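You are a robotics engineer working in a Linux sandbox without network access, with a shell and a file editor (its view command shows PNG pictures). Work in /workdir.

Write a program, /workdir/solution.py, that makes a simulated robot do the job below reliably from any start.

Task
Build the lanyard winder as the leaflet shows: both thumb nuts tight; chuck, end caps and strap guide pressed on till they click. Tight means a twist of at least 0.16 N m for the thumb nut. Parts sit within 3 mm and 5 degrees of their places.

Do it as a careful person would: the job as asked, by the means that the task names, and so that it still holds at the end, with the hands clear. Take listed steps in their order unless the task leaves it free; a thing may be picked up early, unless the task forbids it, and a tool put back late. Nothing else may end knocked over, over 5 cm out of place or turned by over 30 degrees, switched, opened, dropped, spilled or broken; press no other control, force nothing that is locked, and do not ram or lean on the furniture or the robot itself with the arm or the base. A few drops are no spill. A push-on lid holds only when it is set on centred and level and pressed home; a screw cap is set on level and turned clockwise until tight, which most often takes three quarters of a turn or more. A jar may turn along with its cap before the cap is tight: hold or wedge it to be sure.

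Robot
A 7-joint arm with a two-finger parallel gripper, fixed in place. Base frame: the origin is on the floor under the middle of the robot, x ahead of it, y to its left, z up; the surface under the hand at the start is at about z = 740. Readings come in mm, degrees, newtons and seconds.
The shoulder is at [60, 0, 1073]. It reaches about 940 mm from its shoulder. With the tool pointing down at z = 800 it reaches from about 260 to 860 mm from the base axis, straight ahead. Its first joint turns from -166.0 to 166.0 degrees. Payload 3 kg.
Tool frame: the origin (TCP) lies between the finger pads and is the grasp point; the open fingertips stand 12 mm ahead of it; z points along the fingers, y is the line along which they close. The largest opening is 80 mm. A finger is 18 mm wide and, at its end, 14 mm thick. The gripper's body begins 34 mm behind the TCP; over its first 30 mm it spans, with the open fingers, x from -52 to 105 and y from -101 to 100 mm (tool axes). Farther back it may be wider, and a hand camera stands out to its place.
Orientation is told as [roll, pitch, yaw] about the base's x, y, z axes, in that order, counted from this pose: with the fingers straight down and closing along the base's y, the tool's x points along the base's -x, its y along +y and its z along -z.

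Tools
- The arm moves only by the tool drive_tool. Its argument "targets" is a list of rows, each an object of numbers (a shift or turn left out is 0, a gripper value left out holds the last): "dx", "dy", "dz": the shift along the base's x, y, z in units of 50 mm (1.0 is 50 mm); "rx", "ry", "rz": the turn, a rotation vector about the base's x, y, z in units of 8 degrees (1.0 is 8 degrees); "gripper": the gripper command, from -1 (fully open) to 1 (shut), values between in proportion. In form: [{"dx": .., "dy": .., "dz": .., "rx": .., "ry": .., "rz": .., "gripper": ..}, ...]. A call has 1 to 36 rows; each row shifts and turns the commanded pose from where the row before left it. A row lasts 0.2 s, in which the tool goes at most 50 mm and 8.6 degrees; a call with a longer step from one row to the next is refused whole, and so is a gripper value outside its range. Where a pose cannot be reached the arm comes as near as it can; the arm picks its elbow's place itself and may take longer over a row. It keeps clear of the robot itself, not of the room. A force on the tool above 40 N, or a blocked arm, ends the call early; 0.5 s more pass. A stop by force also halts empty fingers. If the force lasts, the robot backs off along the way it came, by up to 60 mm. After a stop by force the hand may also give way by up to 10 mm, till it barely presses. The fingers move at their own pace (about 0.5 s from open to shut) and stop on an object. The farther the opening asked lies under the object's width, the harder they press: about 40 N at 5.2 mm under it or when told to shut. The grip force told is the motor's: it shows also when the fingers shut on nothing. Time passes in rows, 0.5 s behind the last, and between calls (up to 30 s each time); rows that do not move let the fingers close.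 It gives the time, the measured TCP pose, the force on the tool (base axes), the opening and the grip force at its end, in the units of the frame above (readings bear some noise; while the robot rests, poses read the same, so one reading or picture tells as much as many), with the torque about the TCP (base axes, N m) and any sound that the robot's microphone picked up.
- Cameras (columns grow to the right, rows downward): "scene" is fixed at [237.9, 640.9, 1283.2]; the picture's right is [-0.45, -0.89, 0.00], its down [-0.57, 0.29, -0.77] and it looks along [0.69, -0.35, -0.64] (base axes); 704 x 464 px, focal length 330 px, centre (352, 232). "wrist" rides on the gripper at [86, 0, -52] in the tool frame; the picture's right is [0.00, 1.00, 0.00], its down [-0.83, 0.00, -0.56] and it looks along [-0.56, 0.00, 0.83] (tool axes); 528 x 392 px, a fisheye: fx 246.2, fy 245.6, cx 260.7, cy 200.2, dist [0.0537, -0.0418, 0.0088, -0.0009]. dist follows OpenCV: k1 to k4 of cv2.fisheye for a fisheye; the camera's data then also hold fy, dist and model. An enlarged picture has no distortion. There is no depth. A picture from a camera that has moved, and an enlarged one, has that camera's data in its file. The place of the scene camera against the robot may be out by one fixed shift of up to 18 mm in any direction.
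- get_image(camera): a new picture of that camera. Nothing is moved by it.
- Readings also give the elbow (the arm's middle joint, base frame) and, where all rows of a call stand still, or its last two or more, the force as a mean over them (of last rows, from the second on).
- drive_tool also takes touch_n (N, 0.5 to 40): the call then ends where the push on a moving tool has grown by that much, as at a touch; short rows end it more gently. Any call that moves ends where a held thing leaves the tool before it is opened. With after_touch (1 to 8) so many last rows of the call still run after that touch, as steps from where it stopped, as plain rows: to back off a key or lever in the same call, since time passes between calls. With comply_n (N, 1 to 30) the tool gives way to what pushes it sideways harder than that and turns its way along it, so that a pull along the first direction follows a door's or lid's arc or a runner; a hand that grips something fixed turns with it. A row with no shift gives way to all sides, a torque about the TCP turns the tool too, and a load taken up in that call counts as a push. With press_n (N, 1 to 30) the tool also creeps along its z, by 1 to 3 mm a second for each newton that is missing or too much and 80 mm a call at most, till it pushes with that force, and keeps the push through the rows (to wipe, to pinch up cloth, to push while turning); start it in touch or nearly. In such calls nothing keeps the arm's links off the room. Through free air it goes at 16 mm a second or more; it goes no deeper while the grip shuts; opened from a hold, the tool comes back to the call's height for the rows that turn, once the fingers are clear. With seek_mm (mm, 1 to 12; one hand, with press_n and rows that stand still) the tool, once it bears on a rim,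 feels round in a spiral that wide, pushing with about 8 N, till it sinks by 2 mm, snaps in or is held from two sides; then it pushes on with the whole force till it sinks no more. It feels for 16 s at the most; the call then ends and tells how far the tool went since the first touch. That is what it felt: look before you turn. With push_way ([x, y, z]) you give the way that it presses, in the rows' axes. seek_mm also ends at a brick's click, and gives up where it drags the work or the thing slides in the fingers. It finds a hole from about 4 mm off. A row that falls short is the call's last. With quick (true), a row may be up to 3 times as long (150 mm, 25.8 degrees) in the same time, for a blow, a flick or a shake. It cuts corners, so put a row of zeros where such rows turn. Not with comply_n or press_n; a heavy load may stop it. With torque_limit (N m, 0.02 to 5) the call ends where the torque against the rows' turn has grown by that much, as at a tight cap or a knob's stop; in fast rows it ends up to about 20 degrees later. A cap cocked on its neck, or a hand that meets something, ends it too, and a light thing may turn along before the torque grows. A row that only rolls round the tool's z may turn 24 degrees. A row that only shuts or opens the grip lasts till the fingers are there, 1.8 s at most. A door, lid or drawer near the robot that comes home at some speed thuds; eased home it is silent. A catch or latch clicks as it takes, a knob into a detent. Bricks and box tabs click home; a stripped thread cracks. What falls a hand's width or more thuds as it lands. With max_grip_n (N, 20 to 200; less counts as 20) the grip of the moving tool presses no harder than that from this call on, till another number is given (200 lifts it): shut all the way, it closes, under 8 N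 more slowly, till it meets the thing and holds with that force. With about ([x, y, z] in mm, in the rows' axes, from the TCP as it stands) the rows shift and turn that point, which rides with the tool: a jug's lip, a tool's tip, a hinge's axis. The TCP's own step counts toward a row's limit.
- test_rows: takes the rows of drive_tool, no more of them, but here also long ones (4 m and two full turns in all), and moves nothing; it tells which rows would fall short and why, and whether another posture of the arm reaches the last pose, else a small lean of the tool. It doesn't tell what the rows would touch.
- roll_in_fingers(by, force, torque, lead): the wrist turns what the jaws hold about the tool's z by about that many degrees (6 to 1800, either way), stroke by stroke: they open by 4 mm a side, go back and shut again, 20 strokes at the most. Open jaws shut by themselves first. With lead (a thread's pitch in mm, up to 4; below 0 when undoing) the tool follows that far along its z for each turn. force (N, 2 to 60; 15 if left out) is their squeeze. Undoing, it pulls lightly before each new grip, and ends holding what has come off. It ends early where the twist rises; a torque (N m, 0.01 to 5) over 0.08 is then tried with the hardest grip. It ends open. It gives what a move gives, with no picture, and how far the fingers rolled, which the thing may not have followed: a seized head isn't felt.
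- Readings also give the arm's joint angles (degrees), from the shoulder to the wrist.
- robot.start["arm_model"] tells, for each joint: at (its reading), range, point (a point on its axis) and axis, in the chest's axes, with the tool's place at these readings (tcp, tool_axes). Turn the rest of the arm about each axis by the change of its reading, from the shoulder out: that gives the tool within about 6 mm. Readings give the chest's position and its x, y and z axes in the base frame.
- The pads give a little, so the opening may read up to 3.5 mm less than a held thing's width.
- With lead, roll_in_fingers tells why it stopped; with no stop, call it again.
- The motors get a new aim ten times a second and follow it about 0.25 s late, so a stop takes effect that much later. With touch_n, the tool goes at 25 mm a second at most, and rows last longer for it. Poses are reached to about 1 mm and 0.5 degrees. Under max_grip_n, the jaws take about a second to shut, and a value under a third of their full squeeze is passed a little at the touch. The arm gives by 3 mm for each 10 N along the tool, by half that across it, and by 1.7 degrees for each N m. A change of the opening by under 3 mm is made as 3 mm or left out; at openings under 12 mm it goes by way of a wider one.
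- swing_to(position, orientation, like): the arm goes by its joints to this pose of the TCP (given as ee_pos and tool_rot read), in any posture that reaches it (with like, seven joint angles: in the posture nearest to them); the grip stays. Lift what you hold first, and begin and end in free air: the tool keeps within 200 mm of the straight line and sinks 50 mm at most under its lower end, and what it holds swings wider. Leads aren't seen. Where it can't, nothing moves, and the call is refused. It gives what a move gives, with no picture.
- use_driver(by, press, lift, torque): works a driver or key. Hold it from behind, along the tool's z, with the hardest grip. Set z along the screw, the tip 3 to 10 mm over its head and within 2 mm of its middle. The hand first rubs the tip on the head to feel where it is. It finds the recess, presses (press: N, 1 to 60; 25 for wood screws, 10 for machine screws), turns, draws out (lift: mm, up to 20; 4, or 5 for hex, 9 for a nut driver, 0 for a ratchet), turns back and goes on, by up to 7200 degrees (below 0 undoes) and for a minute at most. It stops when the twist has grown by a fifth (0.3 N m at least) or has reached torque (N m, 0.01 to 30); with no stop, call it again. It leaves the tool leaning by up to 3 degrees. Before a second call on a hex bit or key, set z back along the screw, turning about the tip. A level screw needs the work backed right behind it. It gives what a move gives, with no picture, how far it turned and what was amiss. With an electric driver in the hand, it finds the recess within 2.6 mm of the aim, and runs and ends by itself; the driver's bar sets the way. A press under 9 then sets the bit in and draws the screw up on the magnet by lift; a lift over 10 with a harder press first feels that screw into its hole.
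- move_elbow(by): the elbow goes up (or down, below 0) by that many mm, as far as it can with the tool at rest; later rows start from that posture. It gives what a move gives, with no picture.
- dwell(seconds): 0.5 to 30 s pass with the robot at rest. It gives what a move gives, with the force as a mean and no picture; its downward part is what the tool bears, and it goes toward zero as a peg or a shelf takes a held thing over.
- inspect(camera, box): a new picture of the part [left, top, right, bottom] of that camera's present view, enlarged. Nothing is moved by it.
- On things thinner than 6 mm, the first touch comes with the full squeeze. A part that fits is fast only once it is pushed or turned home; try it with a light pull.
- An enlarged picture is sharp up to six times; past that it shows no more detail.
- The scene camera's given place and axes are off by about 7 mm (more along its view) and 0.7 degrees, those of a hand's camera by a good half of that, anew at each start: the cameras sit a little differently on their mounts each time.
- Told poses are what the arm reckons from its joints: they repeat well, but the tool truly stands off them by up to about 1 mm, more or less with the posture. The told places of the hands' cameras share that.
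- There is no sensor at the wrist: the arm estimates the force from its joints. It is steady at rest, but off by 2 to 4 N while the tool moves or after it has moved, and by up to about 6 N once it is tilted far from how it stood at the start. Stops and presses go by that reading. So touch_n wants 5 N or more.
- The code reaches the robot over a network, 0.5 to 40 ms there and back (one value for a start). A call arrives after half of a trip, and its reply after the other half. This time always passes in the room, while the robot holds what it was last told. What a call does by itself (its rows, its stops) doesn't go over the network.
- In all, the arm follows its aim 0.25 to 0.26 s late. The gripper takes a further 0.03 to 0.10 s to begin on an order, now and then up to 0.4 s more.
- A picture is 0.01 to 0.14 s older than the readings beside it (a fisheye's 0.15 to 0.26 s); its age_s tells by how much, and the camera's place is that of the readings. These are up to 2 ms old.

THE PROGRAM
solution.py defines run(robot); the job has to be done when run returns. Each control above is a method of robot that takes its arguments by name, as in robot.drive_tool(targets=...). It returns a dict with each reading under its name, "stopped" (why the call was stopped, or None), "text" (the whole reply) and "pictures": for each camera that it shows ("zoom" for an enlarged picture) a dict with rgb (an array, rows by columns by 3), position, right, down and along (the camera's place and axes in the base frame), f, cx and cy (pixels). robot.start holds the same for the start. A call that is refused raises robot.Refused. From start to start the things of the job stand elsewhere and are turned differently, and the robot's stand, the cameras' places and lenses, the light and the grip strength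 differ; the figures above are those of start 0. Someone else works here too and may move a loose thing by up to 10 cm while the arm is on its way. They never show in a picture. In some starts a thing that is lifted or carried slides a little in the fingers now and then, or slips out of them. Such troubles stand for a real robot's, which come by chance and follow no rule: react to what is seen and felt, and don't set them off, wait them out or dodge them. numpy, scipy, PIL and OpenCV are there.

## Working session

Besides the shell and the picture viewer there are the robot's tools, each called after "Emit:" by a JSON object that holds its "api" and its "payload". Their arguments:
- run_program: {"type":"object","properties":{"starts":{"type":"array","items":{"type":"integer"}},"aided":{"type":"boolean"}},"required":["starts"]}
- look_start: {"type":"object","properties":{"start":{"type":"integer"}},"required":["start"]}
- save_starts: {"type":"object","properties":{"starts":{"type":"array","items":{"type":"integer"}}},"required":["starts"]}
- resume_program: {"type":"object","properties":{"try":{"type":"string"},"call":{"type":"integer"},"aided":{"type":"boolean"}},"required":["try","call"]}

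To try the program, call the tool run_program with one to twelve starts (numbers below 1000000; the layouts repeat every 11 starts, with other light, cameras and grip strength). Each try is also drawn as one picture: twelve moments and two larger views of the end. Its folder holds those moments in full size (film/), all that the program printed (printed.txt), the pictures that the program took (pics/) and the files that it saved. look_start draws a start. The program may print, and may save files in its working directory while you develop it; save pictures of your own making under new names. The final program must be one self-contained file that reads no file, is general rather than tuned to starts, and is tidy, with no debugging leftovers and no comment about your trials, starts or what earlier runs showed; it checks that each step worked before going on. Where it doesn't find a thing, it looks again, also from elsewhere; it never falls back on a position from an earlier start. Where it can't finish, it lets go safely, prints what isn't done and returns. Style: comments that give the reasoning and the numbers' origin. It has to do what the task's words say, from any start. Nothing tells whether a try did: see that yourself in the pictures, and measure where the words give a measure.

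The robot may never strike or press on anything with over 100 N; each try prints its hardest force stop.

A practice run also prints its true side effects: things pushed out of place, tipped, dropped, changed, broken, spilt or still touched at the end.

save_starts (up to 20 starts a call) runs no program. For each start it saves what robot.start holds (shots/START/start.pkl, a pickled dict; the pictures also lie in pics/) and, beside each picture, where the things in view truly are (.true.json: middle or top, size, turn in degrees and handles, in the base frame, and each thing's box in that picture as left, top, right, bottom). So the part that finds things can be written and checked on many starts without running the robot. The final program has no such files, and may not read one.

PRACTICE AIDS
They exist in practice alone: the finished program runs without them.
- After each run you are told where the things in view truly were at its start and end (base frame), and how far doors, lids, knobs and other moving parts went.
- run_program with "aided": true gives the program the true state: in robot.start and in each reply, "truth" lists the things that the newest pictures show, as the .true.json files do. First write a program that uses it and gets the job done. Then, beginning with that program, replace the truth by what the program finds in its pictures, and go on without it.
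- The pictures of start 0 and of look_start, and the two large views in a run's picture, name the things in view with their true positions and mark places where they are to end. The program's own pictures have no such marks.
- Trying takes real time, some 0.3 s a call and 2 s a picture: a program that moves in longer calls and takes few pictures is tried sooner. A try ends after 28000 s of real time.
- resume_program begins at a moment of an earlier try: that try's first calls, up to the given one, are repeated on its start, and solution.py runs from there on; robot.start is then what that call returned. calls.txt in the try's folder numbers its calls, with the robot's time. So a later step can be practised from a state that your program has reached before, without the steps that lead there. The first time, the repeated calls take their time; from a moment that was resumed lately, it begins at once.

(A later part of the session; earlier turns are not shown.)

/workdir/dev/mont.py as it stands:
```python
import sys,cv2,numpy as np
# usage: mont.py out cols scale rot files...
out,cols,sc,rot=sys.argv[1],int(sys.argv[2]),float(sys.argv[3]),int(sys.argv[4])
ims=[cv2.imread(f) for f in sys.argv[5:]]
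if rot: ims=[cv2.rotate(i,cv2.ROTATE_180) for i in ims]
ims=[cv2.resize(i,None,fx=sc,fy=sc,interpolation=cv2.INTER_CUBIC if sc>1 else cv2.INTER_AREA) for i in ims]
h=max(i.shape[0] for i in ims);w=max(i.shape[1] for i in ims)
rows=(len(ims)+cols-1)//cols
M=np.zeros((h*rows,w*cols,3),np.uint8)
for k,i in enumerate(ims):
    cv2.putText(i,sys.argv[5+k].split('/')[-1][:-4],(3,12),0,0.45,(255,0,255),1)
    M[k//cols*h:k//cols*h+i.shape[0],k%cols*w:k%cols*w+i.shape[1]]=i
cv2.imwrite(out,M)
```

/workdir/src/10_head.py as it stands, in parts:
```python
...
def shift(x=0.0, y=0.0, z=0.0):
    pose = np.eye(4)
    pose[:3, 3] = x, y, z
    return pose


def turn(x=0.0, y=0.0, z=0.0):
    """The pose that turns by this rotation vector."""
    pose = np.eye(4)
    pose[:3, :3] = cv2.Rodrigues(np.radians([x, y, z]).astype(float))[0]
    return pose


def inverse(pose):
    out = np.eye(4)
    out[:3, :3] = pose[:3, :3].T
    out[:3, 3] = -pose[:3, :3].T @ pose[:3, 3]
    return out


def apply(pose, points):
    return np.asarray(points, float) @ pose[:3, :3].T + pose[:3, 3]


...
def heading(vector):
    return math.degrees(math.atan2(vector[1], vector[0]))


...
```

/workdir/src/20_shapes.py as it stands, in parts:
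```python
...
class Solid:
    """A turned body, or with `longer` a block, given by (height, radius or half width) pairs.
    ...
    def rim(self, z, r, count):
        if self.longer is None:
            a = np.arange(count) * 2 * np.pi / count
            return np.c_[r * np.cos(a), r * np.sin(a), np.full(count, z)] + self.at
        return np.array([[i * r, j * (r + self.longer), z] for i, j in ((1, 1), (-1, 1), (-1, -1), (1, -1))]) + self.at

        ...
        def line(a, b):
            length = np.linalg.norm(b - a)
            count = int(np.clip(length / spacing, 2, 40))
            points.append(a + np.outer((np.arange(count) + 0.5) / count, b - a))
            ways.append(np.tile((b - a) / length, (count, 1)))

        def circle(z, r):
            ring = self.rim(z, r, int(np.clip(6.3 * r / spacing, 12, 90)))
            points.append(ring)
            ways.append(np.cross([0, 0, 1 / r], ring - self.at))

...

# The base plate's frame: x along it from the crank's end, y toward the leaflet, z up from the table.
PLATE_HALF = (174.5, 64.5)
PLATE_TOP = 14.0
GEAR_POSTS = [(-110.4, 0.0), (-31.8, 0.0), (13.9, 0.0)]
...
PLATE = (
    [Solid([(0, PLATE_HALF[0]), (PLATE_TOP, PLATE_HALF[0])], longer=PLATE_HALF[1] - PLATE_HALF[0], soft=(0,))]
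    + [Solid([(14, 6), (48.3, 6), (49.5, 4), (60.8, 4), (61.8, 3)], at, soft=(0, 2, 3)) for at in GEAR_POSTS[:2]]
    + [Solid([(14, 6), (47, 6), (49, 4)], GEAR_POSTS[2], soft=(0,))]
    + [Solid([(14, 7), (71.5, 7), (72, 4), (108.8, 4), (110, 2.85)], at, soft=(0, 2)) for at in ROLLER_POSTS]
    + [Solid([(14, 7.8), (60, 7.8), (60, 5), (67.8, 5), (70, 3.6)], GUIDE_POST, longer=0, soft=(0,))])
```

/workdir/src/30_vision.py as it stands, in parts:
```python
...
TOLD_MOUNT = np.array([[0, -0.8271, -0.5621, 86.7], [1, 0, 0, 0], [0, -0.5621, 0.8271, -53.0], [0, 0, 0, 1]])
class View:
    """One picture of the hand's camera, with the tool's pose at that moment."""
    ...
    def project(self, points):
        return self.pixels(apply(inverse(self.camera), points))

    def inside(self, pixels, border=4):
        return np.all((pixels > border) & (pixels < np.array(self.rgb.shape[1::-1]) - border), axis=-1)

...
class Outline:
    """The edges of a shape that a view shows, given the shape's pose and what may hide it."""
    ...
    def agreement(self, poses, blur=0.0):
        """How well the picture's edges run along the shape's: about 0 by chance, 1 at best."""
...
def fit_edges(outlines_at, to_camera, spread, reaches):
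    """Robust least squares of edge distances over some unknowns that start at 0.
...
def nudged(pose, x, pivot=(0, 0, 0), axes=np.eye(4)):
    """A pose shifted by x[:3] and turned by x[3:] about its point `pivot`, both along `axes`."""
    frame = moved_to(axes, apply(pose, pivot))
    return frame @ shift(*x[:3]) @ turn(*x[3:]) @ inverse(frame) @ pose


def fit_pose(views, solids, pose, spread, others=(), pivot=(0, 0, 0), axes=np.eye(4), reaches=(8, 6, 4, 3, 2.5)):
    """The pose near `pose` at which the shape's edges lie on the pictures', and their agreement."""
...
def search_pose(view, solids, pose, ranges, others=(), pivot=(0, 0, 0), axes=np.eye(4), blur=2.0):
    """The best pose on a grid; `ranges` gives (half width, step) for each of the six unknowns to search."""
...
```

View /workdir/v/sv.png

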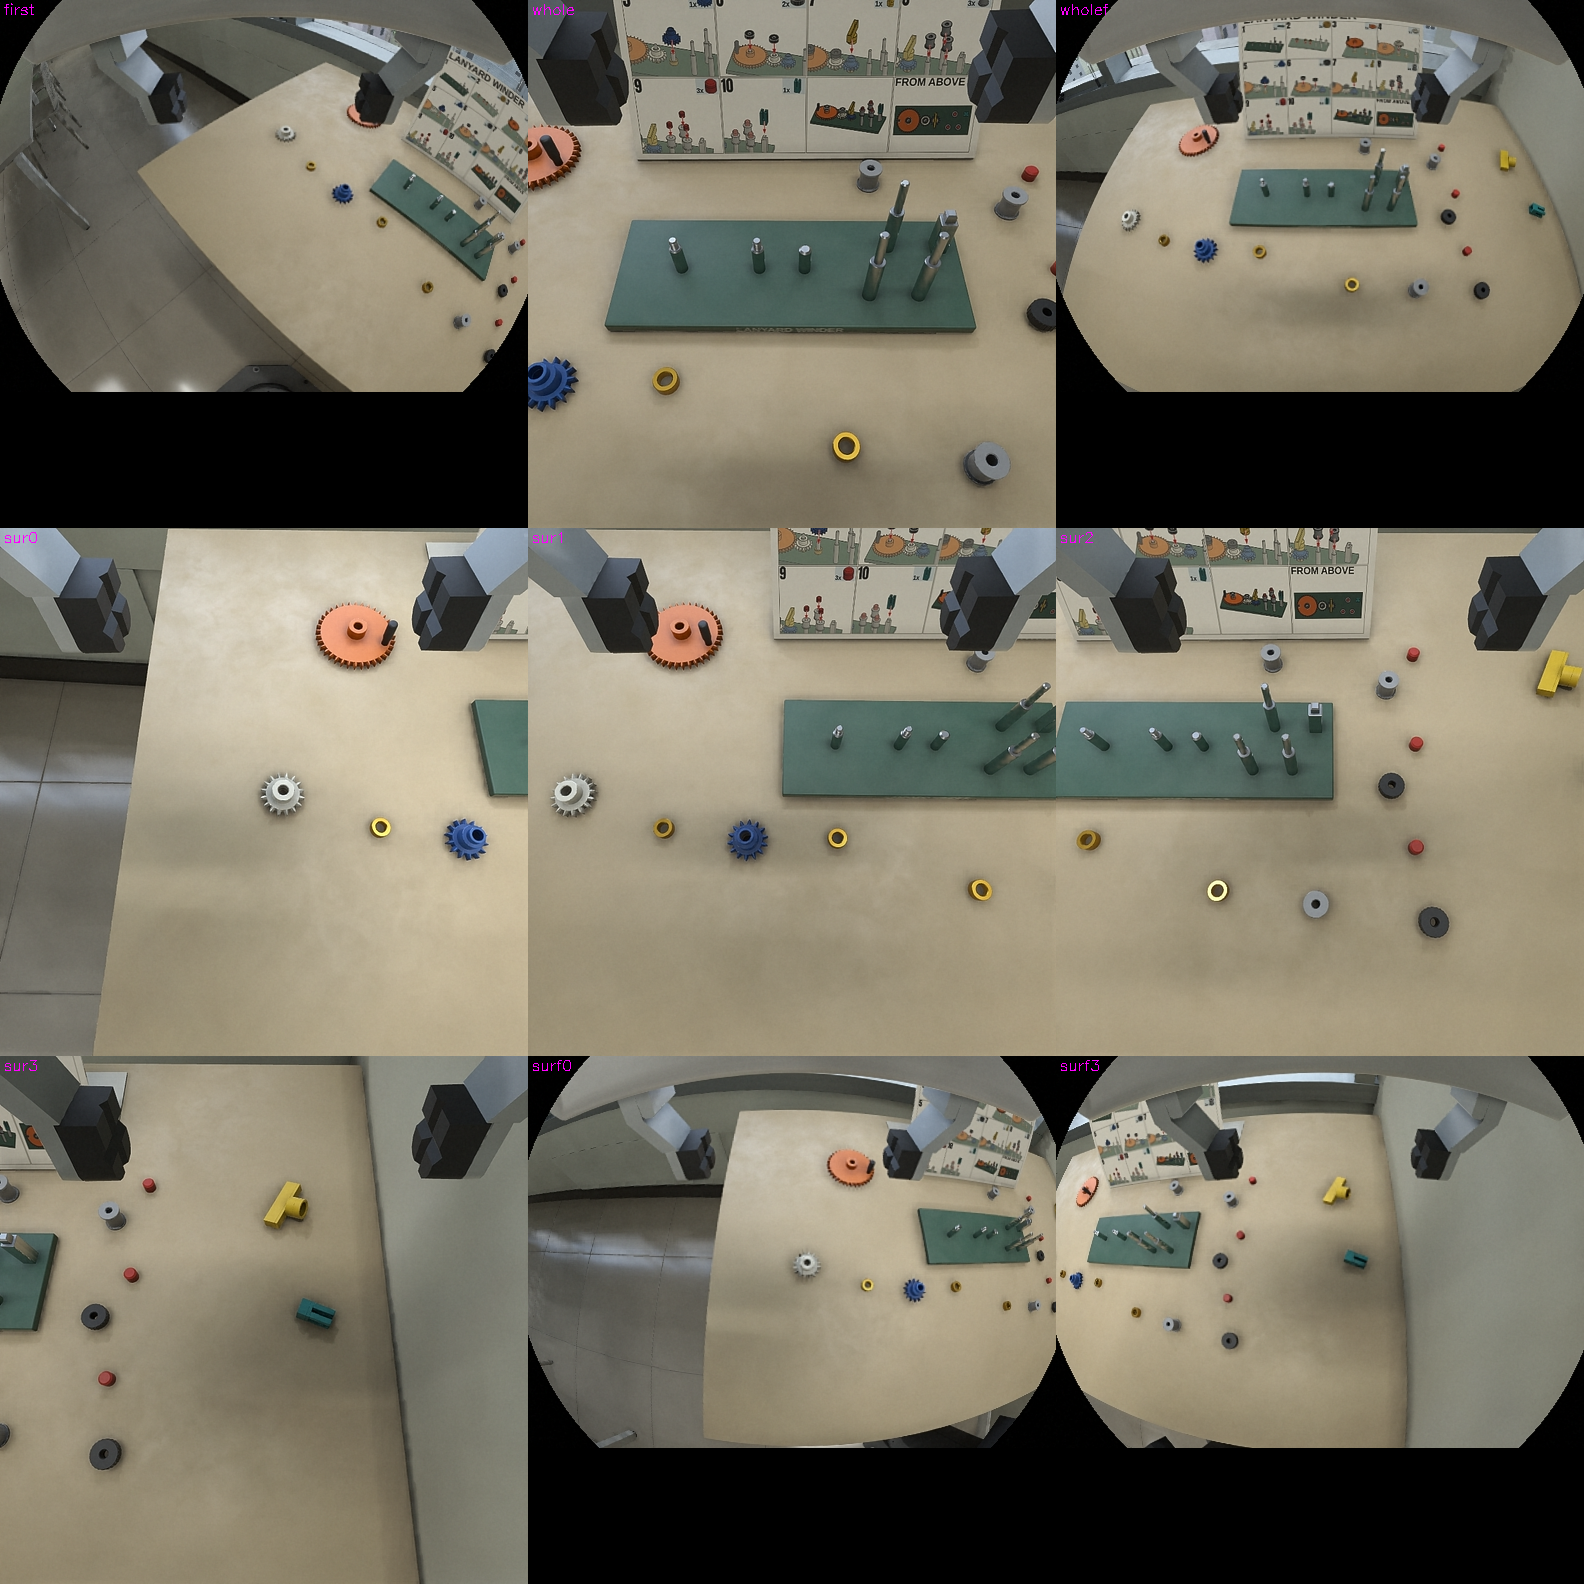

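```bash
cd /workdir && cat > dev/lib.py <<'E'
import glob,pickle,json,time,sys
import numpy as np,cv2
for f in sorted(glob.glob('/workdir/src/*.py')): exec(compile(open(f).read(),f,'exec'))
np.set_printoptions(precision=2,suppress=True,linewidth=160)
def survey(S): return pickle.load(open(f'/workdir/runs/008_start{S}/survey.pkl','rb'))
def truth(S):
    out=[]
    for n in ('scene','wrist'):
        for t in json.load(open(f'/workdir/shots/{S%11}/pics/000_{n}.true.json'))['things']:
            if not any(o['name']==t['name'] and o['centre']==t['centre'] for o in out): out.append(t)
    return out
def draw(view,items,scale=1,col=(255,0,255),im=None):
    if im is None: im=cv2.resize(view.rgb[...,::-1].copy(),None,fx=scale,fy=scale,interpolation=cv2.INTER_CUBIC)
    for solids,pose in items:
        o=Outline(view,solids,pose,spacing=4)
        for u,v in view.project(apply(pose,o.points))*scale: 
            if 0<=int(v)<im.shape[0] and 0<=int(u)<im.shape[1]: im[int(v),int(u)]=col
    return im
def sheet(ims,cols,out,rot=True):
    h=max(i.shape[0] for i in ims);w=max(i.shape[1] for i in ims); rows=(len(ims)+cols-1)//cols
    M=np.zeros((h*rows,w*cols,3),np.uint8)
    for k,i in enumerate(ims):
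        if rot: i=i[::-1,::-1]
        M[k//cols*h:k//cols*h+i.shape[0],k%cols*w:k%cols*w+i.shape[1]]=i
    cv2.imwrite('/workdir/v/'+out+'.png',M)
E
cat > dev/t1.py <<'E'
exec(open('dev/lib.py').read())
def calibrate(views, plate):
    def mount_at(x): return TOLD_MOUNT @ shift(*x[:3]) @ turn(*x[3:6])
    def plate_at(x): return nudged(plate, (*x[6:9], *x[9:12]))
    def outlines_at(x):
        for v in views: v.camera = v.tool @ mount_at(x)
        return [Outline(v, PLATE, plate_at(x)) for v in views]
    x = fit_edges(outlines_at, lambda x: [inverse(v.tool @ mount_at(x)) @ plate_at(x) for v in views],
                  (4,4,7,.5,.5,.5,5,5,3,.05,.05,1), (14,12,9,6,4,3,2.5,2.5))
    return x,mount_at(x),plate_at(x),[o.agreement([plate_at(x)])[0] for o in outlines_at(x)]
out={}
for S in range(11,22):
    d=survey(S); t=time.time()
    v=View(d['whole'],TOLD_MOUNT,80)
    P=search_pose(v,PLATE,d['T'],[(18,3),(18,3),0,0,0,(4,1)])
    P,sc=fit_pose([v],PLATE,P,(10,10,6,0,0,2))
    views=[View(d[n],TOLD_MOUNT,80) for n in ('whole','cal0','cal1','cal2','cal3','cal4')]
    x,M,P2,ag=calibrate(views,P)
    print(S,'%.2f'%sc,x[:6],P2[:3,3],'%.2f'%heading(P2[:,0]),x[9:11],np.array(ag),'%.1f'%(time.time()-t),[ (t['centre'],t['yaw']) for t in truth(S) if 'base' in t['name']])
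    out[S]=(M,P2)
pickle.dump(out,open('dev/cal.pkl','wb'))
E
python3 dev/t1.py
```

```text
11 0.74 [-1.23  1.09  5.68 -0.06 -0.09 -0.07] [619.92   9.94 739.27] -90.00 [-0.05  0.03] [0.73 0.87 0.82 0.77 0.82 0.87] 0.9 []
12 0.69 [ 1.01  1.83 -4.97 -0.04 -0.11 -0.31] [620.72 209.59 740.31] -90.11 [-0.06 -0.  ] [0.69 0.82 0.77 0.76 0.79 0.85] 0.9 []
13 0.73 [ 1.28 -0.47 -1.84  0.12  0.32  0.02] [ 587.34 -360.45  740.3 ] -134.98 [-0.02  0.05] [0.72 0.84 0.79 0.78 0.84 0.87] 0.8 []
14 0.74 [ 2.68 -1.53 -4.18 -0.48 -0.17  0.24] [ 551.87 -394.98  740.43] -134.90 [0.01 0.06] [0.75 0.85 0.82 0.77 0.87 0.87] 0.8 []
15 0.76 [-0.88 -0.59 -3.76 -0.09  0.25  0.16] [619.69  59.01 739.79] -90.07 [-0.03  0.04] [0.76 0.86 0.83 0.8  0.87 0.89] 0.9 []
16 0.72 [-1.56 -0.15 -0.85 -0.09 -0.11  0.29] [620.22 160.62 739.66] -90.01 [-0.04 -0.01] [0.72 0.85 0.82 0.77 0.83 0.87] 0.8 []
17 0.69 [-1.98 -0.23  0.62 -0.21 -0.16  0.5 ] [618.55   9.53 739.5 ] -90.08 [-0.08  0.03] [0.7  0.85 0.81 0.78 0.84 0.79] 0.8 [([620.0, 10.0, 795.0], -90.0)]
18 0.75 [ 1.81  2.4   1.68 -0.04  0.24  0.11] [619.63 209.4  739.8 ] -89.98 [-0.05  0.02] [0.75 0.84 0.8  0.82 0.85 0.88] 0.8 []
19 0.74 [-2.79  3.04 -1.51  0.15 -0.17 -0.16] [ 622.59 -325.28  739.6 ] -134.97 [-0.03  0.05] [0.68 0.84 0.8  0.75 0.79 0.87] 0.8 []
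20 0.74 [ 2.68 -3.22 -4.12  0.26 -0.19 -0.4 ] [670.08  59.66 739.9 ] -90.09 [-0.08  0.01] [0.73 0.85 0.8  0.8  0.86 0.86] 0.8 []
21 0.78 [-1.29 -1.2  -0.59  0.06 -0.14  0.02] [620.84 108.97 740.16] -90.13 [-0.08 -0.01] [0.76 0.83 0.8  0.78 0.84 0.88] 0.8 []
```

```bash
cd /workdir && cat > dev/t2.py <<'E'
exec(open('dev/lib.py').read())
cal=pickle.load(open('dev/cal.pkl','rb'))
def top_view(view,frame,x0,x1,y0,y1,res,z):
    X,Y=np.meshgrid(np.arange(x0,x1,res),np.arange(y1,y0,-res)); P=apply(frame,np.dstack([X,Y,0*X+z]))
    uv=view.project(P).astype(np.float32)-.5
    return cv2.remap(view.rgb,uv[...,0],uv[...,1],cv2.INTER_LINEAR),view.inside(uv)
ims=[]
for S in range(11,22):
    d=survey(S); M,P=cal[S]; row=[]
    for n,(a,b) in zip(['surf0','surf1','surf2','surf3'],[(-900,-300),(-300,0),(0,300),(300,900)]):
        im,ok=top_view(View(d[n],M,80),P,a,b,-600,450,3,0); row.append(im)
    im=np.hstack(row)[...,::-1].copy()
    for u in range(-900,900,100): cv2.line(im,((u+900)//3,0),((u+900)//3,6 if u else 14),(0,0,255),1)
    for w in range(-600,450,100): cv2.line(im,(0,(450-w)//3),(6 if w else 14,(450-w)//3),(0,0,255),1)
    b=apply(inverse(P),[60,0,0]); cv2.circle(im,(int(b[0]+900)//3,min(349,int(450-b[1])//3)),5,(0,0,255),-1)
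    cv2.putText(im,str(S),(20,30),0,.7,(255,0,255),2); ims.append(im)
sheet(ims,3,'t2',rot=False)
E
python3 dev/t2.py
```

```text
(no output)
```

View /workdir/v/t2.png

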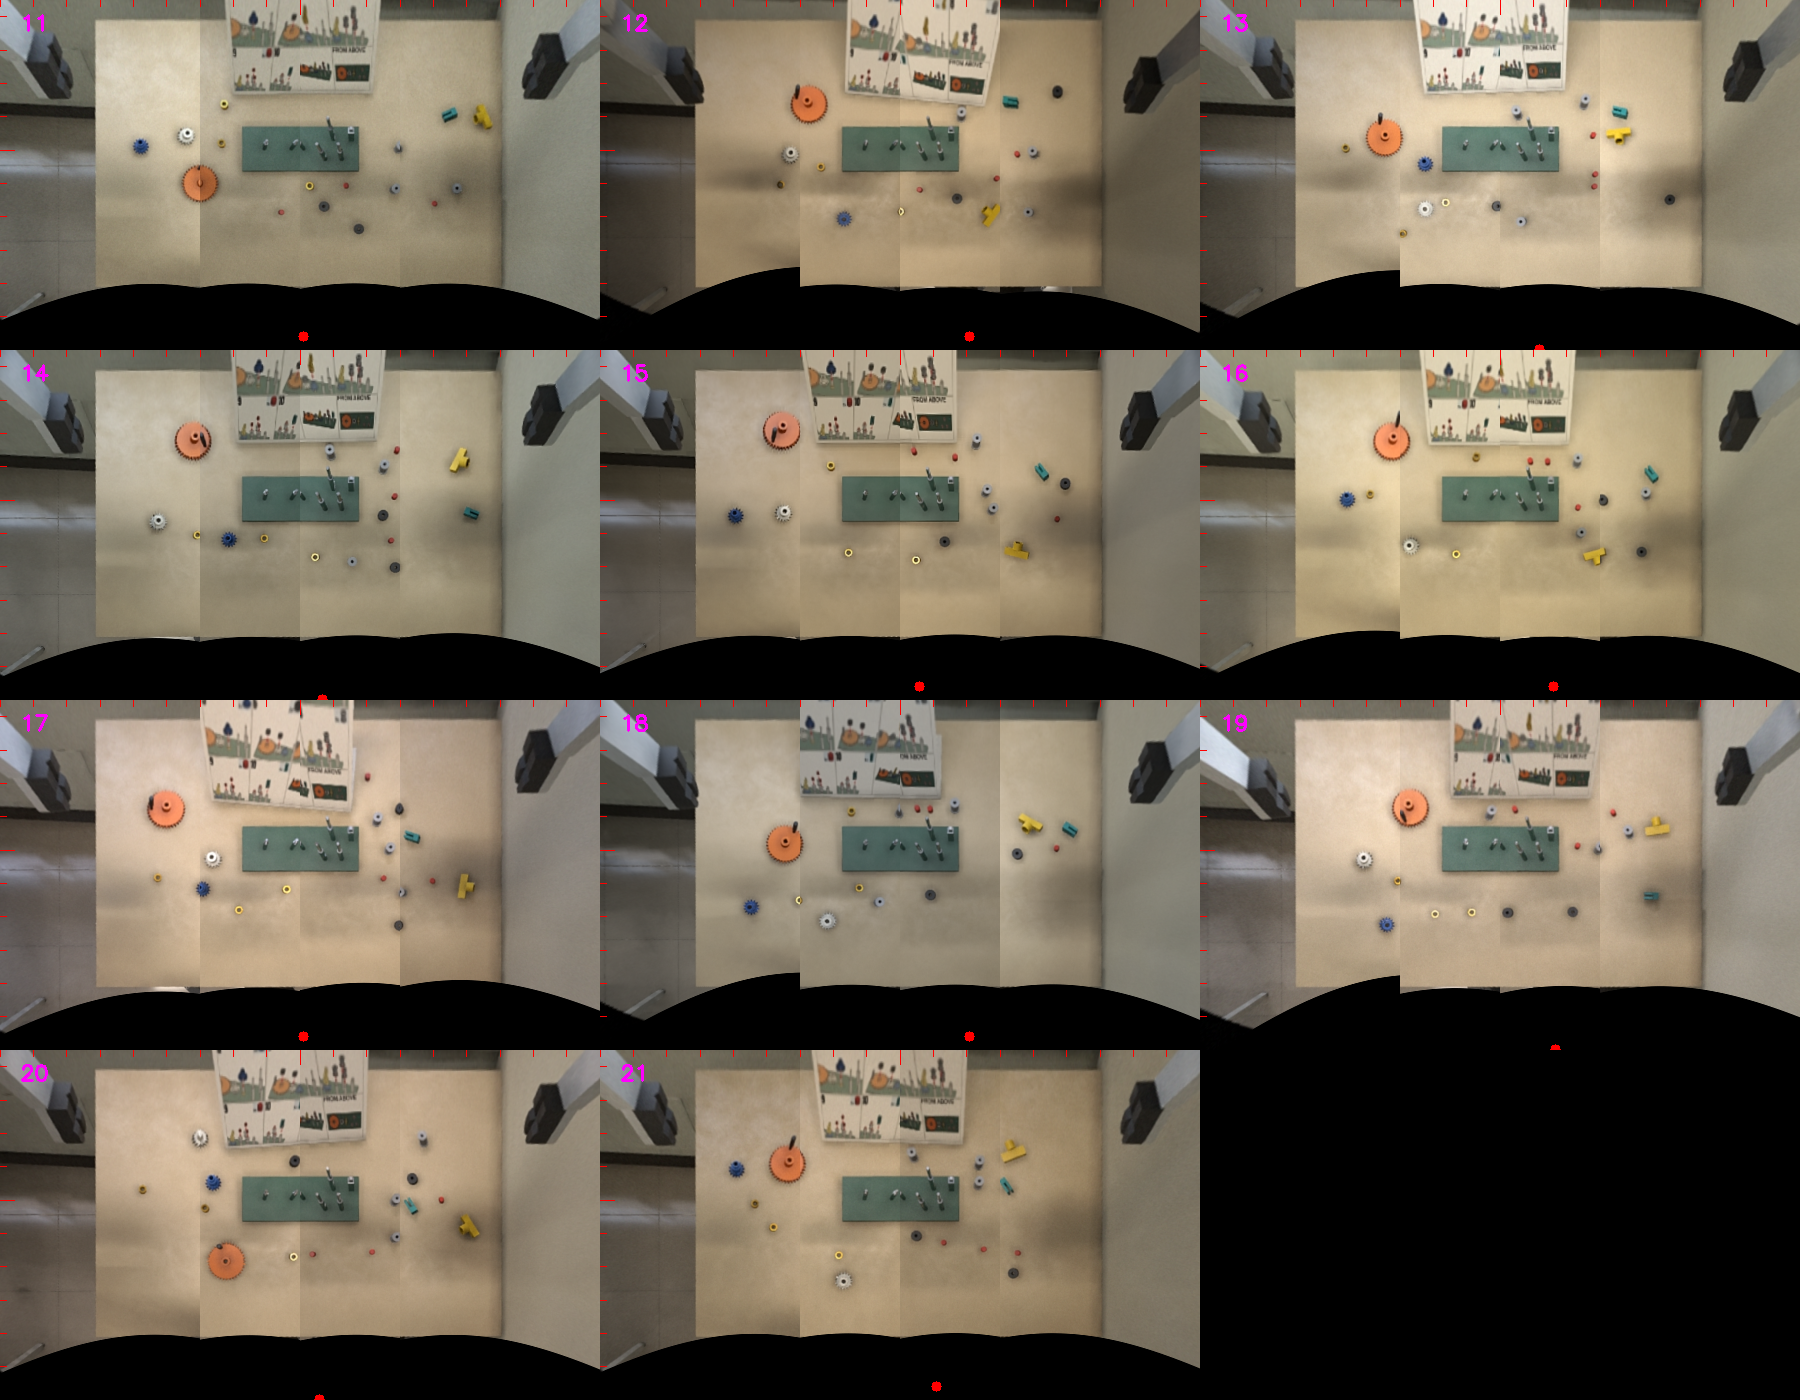

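```bash
cd /workdir && ls runs/004_start6/*.png runs/005_start6/*.png | xargs -n1 basename | tr '\n' ' '; cat dev/e3.py; cat dev/m3.py
```

```text
blue0.png blue1.png blue2.png bush0.png bush1.png bush2.png cap0.png cap1.png cap2.png chuck0.png chuck1.png chuck2.png chuck3.png chuck4.png crank0.png crank1.png crank2.png film.png nut0.png nut1.png nut2.png roller0.png roller1.png roller2.png strap0.png strap1.png strap2.png strap3.png strap4.png white0.png white1.png white2.png film.png fing0.png fing22.png fing40.png fing80.png hand-34.png hand-79.png hand0.png hand56.png handtilt.png leafA.png leafB.png leafC.png plate0.png plate1.png plate10.png plate11.png plate2.png plate3.png plate4.png plate5.png plate6.png plate7.png plate8.png plate9.png def run(robot):
    x=X(robot)
    k=0
    for yaw,pitch in [(0,0),(50,0),(-50,0),(-90,0),(0,30),(0,-15)]:
        R=ori(yaw,pitch)
        for t in ([620,60,780],[620,-105,810]):
            p=x.aim(t,R,260)
            x.go(p,R); print('target',p.round(1)); x.show('v%d'%k)
            for i in range(3 if k<3 else 1): x.dwell(); x.show('   d')
            x.zoom(t,70,'plate%d'%k); k+=1
    x.go([520,10,1050],ori(0)); x.dwell(); x.box([120,60,400,340],'leafA')
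    x.go([520,200,1050],ori(-30)); x.dwell(); x.box([120,60,400,340],'leafB')
    x.go([520,-180,1050],ori(30)); x.dwell(); x.box([120,60,400,340],'leafC')
    x.go([400,250,950],ori(0)); x.dwell(); x.show('small steps')
    for d in [0.2,0.2,0.2,0.5,0.5,-0.5,-0.5,-0.2,1,-1,0,0]:
        x.drive([dict(dx=d/50)]); x.show(str(d))
    for yaw in (0,-34,56,-79):
        x.go([400,250,950],ori(yaw)); x.dwell(); x.szoom(x.p+[0,0,100],110,'hand%d'%yaw); print(x.r['joint angles'])
    x.go([450,300,850],ori(0))
    for w in (80,40,22,0):
        x.grip(w); x.dwell(); x.show('w'); x.box([180,230,340,390],'fing%d'%w)
    x.grip(30); x.go([400,250,1000],ori(-34,60)); x.dwell(); x.szoom(x.p,60,'handtilt')
from meas import *
d0=np.array([1.11,-0.97,7.33,0.14,0.15,-0.41])
def L(*n): return [Cam(f'../runs/004_start6/{k}.pkl') for k in n]
def up(p): return np.eye(3),np.array([p['X'],p['Y'],740])
def G(p): return type('P',(),p)
def go(name,cams,build,p0,pose=up,sig={}):
    print(name); fitshape(cams,build,p0,sig,pose,free_cam=False,d0=d0,offs=0.8,out=f'../v/m_{name}.png',draw=[len(cams)-1],Ls=(16,12,10,7,5,4,3,3,2.5))
def f(p):
    g=G(p); return [Solid([(0,g.r),(g.h,g.r)],bore=g.b)]
go('bush',L('bush0','bush1','bush2'),f,dict(X=442,Y=195,r=11,h=11,b=7.3))
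def f(p):
    g=G(p); return [Solid([(0,g.R),(g.t,g.R),(g.t,g.r),(g.h,g.r)],bore=g.b,skip=(0,))]
go('white',L('white0','white2'),f,dict(X=591,Y=271,R=20,t=10,r=13,h=24,b=6.5))
def f(p):
    g=G(p); return [Solid([(0,g.R),(g.t,g.R),(g.t,g.r),(g.h,g.r),(g.h,g.r2),(g.h2,g.r2)],bore=g.b,skip=(0,))]
go('blue',L('blue0','blue2'),f,dict(X=503,Y=303,R=17,t=10,r=13,h=24,r2=9,h2=32,b=6.5))
def f(p):
    g=G(p); return [Solid([(0,g.R),(g.t,g.R),(g.t,g.r),(g.h,g.r)],bore=g.b,skip=(0,)),Solid([(g.t,g.n),(g.z1,g.n),(g.z1+3,g.k),(g.H-2,g.k),(g.H,g.k-2)],x=g.hx,y=g.hy,skip=(1,2,3))]
go('crank',L('crank0','crank2'),f,dict(X=738,Y=415,R=50,t=10,r=13,h=24,b=6.5,n=4.5,z1=17,k=6,H=50,hx=-1,hy=43))
def f(p):
    g=G(p); return [Solid([(0,g.r0),(g.t,g.r0),(g.t,g.r),(g.h,g.r)],bore=g.b)]
go('nut',L('nut0','nut1','nut2'),f,dict(X=395,Y=-285,r0=11,t=3,r=15,h=15,b=5))
def f(p):
    g=G(p); return [Solid([(0,g.r),(g.t,g.r),(g.h,g.r2)])]
go('cap',L('cap0','cap2'),f,dict(X=535,Y=-238,r=8,t=12,h=14,r2=6))
def f(p):
    g=G(p); return [Solid([(0,g.R),(g.t,g.R),(g.t,g.r),(g.h-g.t,g.r),(g.h-g.t,g.R),(g.h,g.R)],bore=g.b)]
go('roller',L('roller2'),f,dict(X=492,Y=-298,R=13.5,t=2.5,r=11,h=28,b=5.2),sig=dict(h=.05))
def lie(p):
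    R=Rot.from_euler('yz',[p['tilt'],p['yaw']],degrees=True).as_matrix(); return R,np.array([p['X'],p['Y'],p['Z']])-R@[0,0,21]
def f(p):
    g=G(p); return [Solid([(0,g.a),(g.t,g.a)],aspect=0)]+[Solid([(g.t,g.b),(g.h,g.b)],x=i*g.o,y=j*g.o,aspect=0) for i in (-1,1) for j in (-1,1)]
go('strap',L('strap0','strap2','strap3'),f,dict(X=653,Y=-328,Z=750,yaw=72,tilt=90,a=10,t=15,b=3.5,o=6.5,h=42),lie,sig=dict(Z=.05))
def f(p):
    g=G(p); return [Solid([(0,g.r),(g.t,g.r)]),Solid([(g.t,g.b),(g.h,g.b)],aspect=g.l-g.b)]
go('chuck',L('chuck2','chuck3'),f,dict(X=508,Y=-488,Z=752,yaw=81,tilt=108,r=13,t=20,b=6,l=35,h=42),lie,sig=dict(l=.05))
```

```bash
cd /workdir && python3 dev/mont.py v/a.png 4 0.8 1 runs/004_start6/{white1,white2,blue2,crank2,nut2,chuck2,chuck3,strap2}.png runs/005_start6/{fing22,hand0,hand56,hand-79}.png
```

```text
(no output)
```

View /workdir/v/a.png

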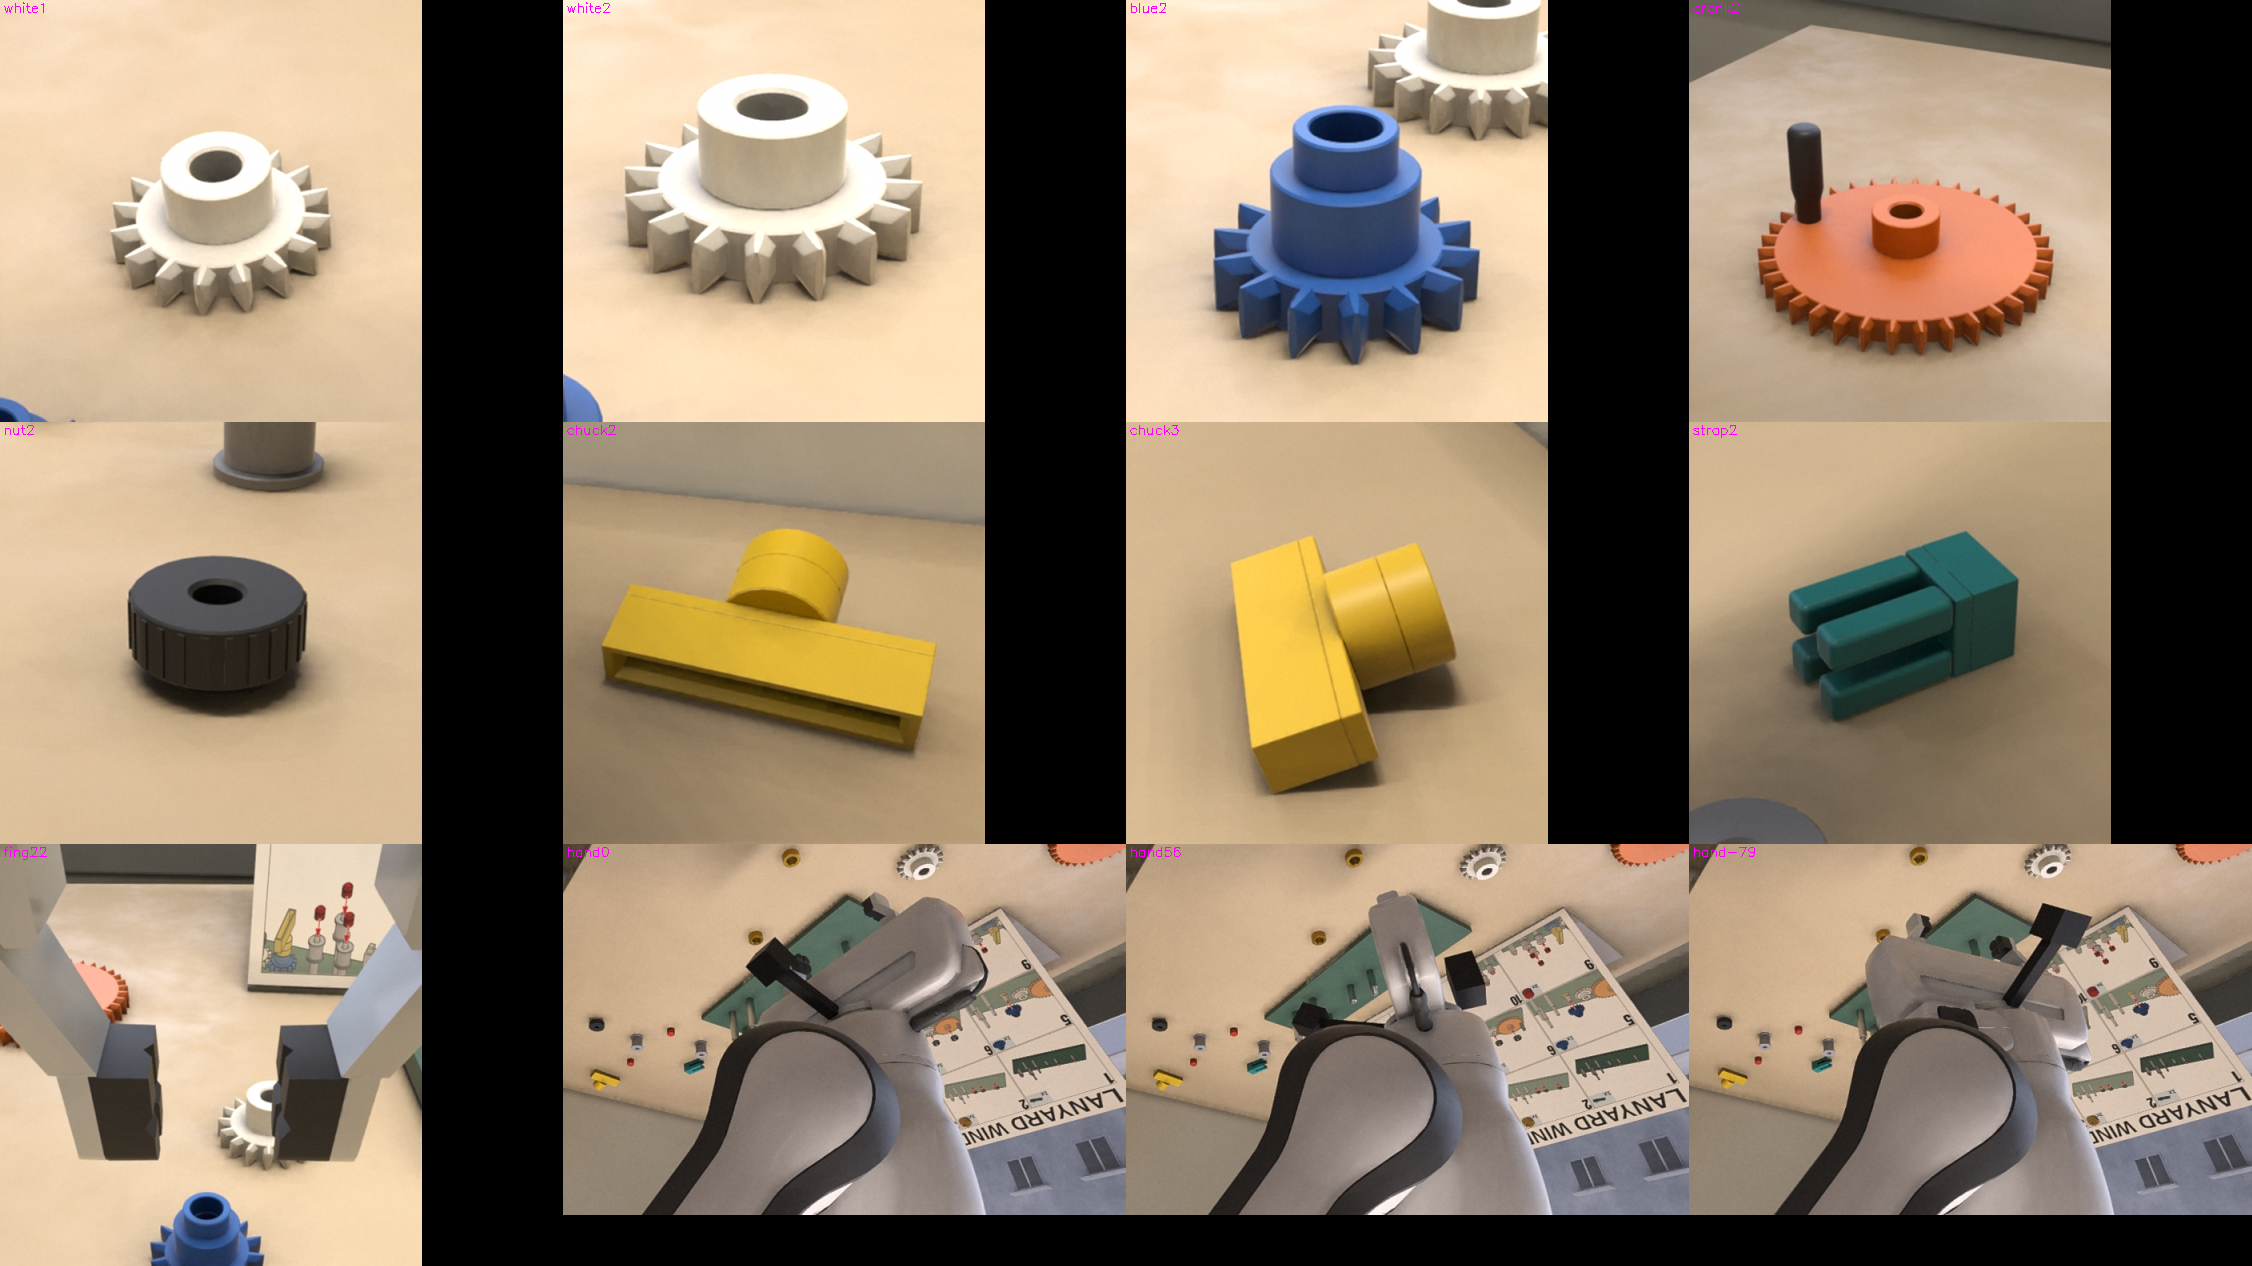

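```bash
cd /workdir && python3 - <<'E'
s=open('src/20_shapes.py').read()
s=s.replace('''

# The base plate's frame''','''

class Gear(Solid):
    """A turned body with teeth round its lowest step; the first tooth points along x."""

    def __init__(self, profile, teeth, tip, **more):
        super().__init__(profile, **more)
        self.teeth, self.tip = teeth, tip

    def hull(self):
        return np.vstack([super().hull(), self.rim(0, self.tip, 24), self.rim(self.z[1], self.tip, 24)])

    def edges(self, eye, spacing):
        # A tooth is roofed: a ridge on top, eaves 3 mm lower, and a narrow upright tip.
        root, top = self.r[0], self.z[1]
        lines = np.array([[(root, 0, top), (self.tip, 0, top)], [(self.tip, 0, 1), (self.tip, 0, top - 1)],
                          [(root, 2.3, top - 3), (self.tip, 0.6, top - 2)],
                          [(root, -2.3, top - 3), (self.tip, -0.6, top - 2)]])
        ways = np.tile(lines[:, 1] - lines[:, 0], (2, 1))
        points = np.vstack([lines[:, 0] + share * ways[:4] for share in (0.4, 0.8)])
        ways /= np.linalg.norm(ways, axis=1, keepdims=True)
        spins = [turn(z=360 * k / self.teeth) for k in range(self.teeth)]
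        return tuple(np.vstack([body] + [apply(spin, tooth) for spin in spins])
                     for body, tooth in zip(super().edges(eye, spacing), (points, ways)))


# The base plate's frame''')
s+='''

class Kind:
    """A kind of part. Its frame has z up along its axis from its foot, as it sits on the winder.

    `period` is the turn about z after which it looks the same (0 if round), `lying` the tilt at
    which it rests on its side, and `either_way` tells that it has no top and bottom.
    """

    def __init__(self, name, count, solids, period=0.0, lying=90.0, either_way=False):
        self.name, self.count, self.solids = name, count, solids
        self.period, self.lying, self.either_way = period, lying, either_way
        self.hull = np.vstack([solid.hull() for solid in solids])
        self.height = self.hull[:, 2].max()
        self.radius = np.hypot(*self.hull[:, :2].T).max()
        self.middle = np.array([0, 0, self.height / 2])

    def resting(self, place, yaw, tilt=0.0):
        """Its pose with its middle straight over `place`, a point of the surface that bears it."""
        pose = turn(z=yaw) @ turn(y=tilt) @ shift(*-self.middle)
        return shift(*place) @ shift(z=-apply(pose, self.hull)[:, 2].min()) @ pose


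HANDLE = 43.0
BUSH = Kind('brass bush', 3, [Solid([(0, 11), (11, 11)], mouth=7.0, socket=7.0)], either_way=True)
CRANK = Kind('crank wheel', 1, [
    Gear([(0, 50.2), (10, 50.2), (10, 12.9), (24, 12.9)], 36, 56.5, mouth=6.3, socket=6.3, soft=(0,)),
    Solid([(10, 4.8), (17, 4.8), (20, 6.2), (48, 6.2), (50, 4.2)], (-HANDLE, 0), soft=(1, 2, 3))], 360, None)
WHITE = Kind('white gear', 1, [
    Gear([(0, 20.3), (10, 20.3), (10, 12.9), (24, 12.9)], 16, 26.5, mouth=6.3, socket=6.3, soft=(0,))], 360 / 16, 123)
BLUE = Kind('blue gear', 1, [
    Gear([(0, 17.4), (10, 17.4), (10, 12.9), (24, 12.9), (24, 8.8), (32, 8.8)], 14, 23.5,
         mouth=6.3, socket=6.3, soft=(0,))], 360 / 14, 127)
NUT = Kind('thumb nut', 2, [Solid([(0, 11), (3, 11), (3, 14.75), (15, 14.75)], mouth=5.1, socket=5.1, soft=(1,))])
CHUCK = Kind('chuck', 1, [Solid([(0, 13), (21, 13)], socket=9.5), Solid([(21, 6.5), (42, 6.5)], longer=28.5)], 180, 108)
ROLLER = Kind('roller', 3, [Solid([(0, 13.5), (2.5, 13.5), (2.5, 11), (25.5, 11), (25.5, 13.5), (28, 13.5)],
                                  mouth=5.2, socket=5.2)], either_way=True)
CAP = Kind('end cap', 3, [Solid([(0, 8), (12, 8), (14, 6)], socket=4.8)])
GUIDE = Kind('strap guide', 1, [Solid([(0, 10), (15, 10)], longer=0)] + [
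    Solid([(15, 3.4), (42, 3.4)], (6.2 * i, 6.2 * j), longer=0, soft=(0,)) for i in (-1, 1) for j in (-1, 1)], 90)
KINDS = [BUSH, CRANK, WHITE, BLUE, NUT, CHUCK, ROLLER, CAP, GUIDE]
'''
open('src/20_shapes.py','w').write(s)
E
cat >> dev/lib.py <<'E'
NAMES={'brass bush':BUSH,'crank wheel':CRANK,'white gear':WHITE,'blue gear':BLUE,'thumb nut':NUT,'card chuck':CHUCK,'guide roller':ROLLER,'end cap':CAP,'strap guide':GUIDE}
def truth_parts(things):
    out=[]
    for t in things:
        if t['name'] in NAMES:
            k=NAMES[t['name']]; out.append((k,shift(*t['centre'])@turn(z=t['yaw'])@turn(y=t['tilt'])@shift(*-k.middle)))
    return out
E
cat > dev/t3.py <<'E'
exec(open('dev/lib.py').read())
cal=pickle.load(open('dev/cal.pkl','rb'))
from collections import defaultdict
st=defaultdict(list)
for S in range(11,22):
    d=survey(S); M,P=cal[S]
    for n in ('sur0','sur1','sur2','sur3'):
        v=View(d[n],M,80); f=np.log(cv2.GaussianBlur(v.rgb.astype(np.float32),(0,0),1)+8)
        feat=np.dstack([f[...,0]-f[...,1],f[...,2]-f[...,1],f.mean(2)])
        for k,T in truth_parts(truth(S)):
            uv=v.project(apply(T,k.hull))
            if not v.inside(uv,20).all() or uv[:,1].max()>390: continue
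            m=np.zeros(v.rgb.shape[:2],np.uint8); cv2.fillConvexPoly(m,cv2.convexHull(v.project(apply(T,k.solids[-1 if k is CHUCK else 0].hull()*[.85,.85,1])).astype(np.int32)),1)
            a=np.zeros_like(m); cv2.fillConvexPoly(a,cv2.convexHull(uv.astype(np.int32)),1)
            ring=(cv2.dilate(a,np.ones((31,31)))>0)&(cv2.dilate(a,np.ones((11,11)))==0)
            ref=np.median(feat[ring],0)
            st[k.name].append(np.r_[np.median(feat[m>0],0)-ref,np.percentile(feat[m>0][:,2],[15,85])-ref[2],ref])
for k,a in st.items():
    a=np.array(a); print('%-12s'%k,len(a),'min',a.min(0)[:5],'med',np.median(a,0)[:5],'max',a.max(0)[:5])
a=np.vstack(list(st.values())); print(a[:,5:].min(0),a[:,5:].max(0))
E
python3 dev/t3.py
```

```text
brass bush   54 min [-0.05 -0.63 -0.76 -1.04 -0.52] med [ 0.11 -0.54 -0.43 -0.82 -0.1 ] max [ 0.16  0.    0.16 -0.39  0.43]
crank wheel  7 min [ 0.4  -0.43 -0.4  -0.53 -0.35] med [ 0.45 -0.34 -0.33 -0.44 -0.27] max [ 0.47 -0.24 -0.25 -0.3  -0.17]
white gear   19 min [-0.07  0.07 -0.07 -0.51  0.17] med [-0.06  0.09 -0.   -0.35  0.21] max [-0.05  0.14  0.12 -0.17  0.27]
blue gear    17 min [-0.46  0.49 -0.89 -1.14 -0.63] med [-0.37  0.56 -0.68 -0.95 -0.49] max [-0.24  0.63 -0.45 -0.58 -0.35]
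thumb nut    32 min [-0.09  0.16 -0.94 -1.31 -0.9 ] med [-0.08  0.18 -0.72 -0.98 -0.68] max [-0.07  0.22 -0.58 -0.75 -0.47]
end cap      46 min [ 0.48 -0.01 -0.64 -1.15 -0.53] med [ 0.66  0.04 -0.52 -0.89 -0.42] max [ 0.76  0.1  -0.34 -0.53 -0.22]
roller       39 min [-0.1   0.12 -0.46 -1.02 -0.04] med [-0.09  0.17 -0.17 -0.75 -0.  ] max [-0.06  0.2   0.07 -0.34  0.08]
chuck        13 min [ 0.05 -1.22 -0.38 -0.76 -0.34] med [ 0.08 -0.98 -0.29 -0.51 -0.21] max [ 0.09 -0.56  0.04 -0.14  0.08]
strap guide  13 min [-0.79  0.13 -0.57 -1.25 -0.47] med [-0.71  0.17 -0.46 -0.97 -0.38] max [-0.61  0.2  -0.35 -0.44 -0.29]
[ 0.05 -0.27  4.63] [ 0.15 -0.12  5.41]
```

```bash
cd /workdir && python3 - <<'E'
exec(open('dev/lib.py').read())
ims=[]
for n in 'ABC':
    p=pickle.load(open(f'runs/005_start6/leaf{n}.pkl','rb'))['pic']; ims.append(p['rgb'][...,::-1])
d=survey(17)
for n in ('surf0','surf3','first'): ims.append(d[n]['rgb'][...,::-1])
sheet(ims,3,'a')
sc=pickle.load(open('shots/6/start.pkl','rb'))['pictures']['scene']
cv2.imwrite('v/b.png',cv2.resize(sc['rgb'][50:280,330:600,::-1],None,fx=4,fy=4,interpolation=cv2.INTER_CUBIC))
print({k:v for k,v in sc.items() if k!='rgb'})
E
```

```text
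{'position': array([  60.6,  481.3, 1286.2]), 'right': array([-0.87, -0.49,  0.  ]), 'down': array([-0.28,  0.49, -0.82]), 'along': array([ 0.41, -0.72, -0.57]), 'f': 300.4, 'cx': 352.0, 'cy': 232.0, 'age_s': 0.077}
```

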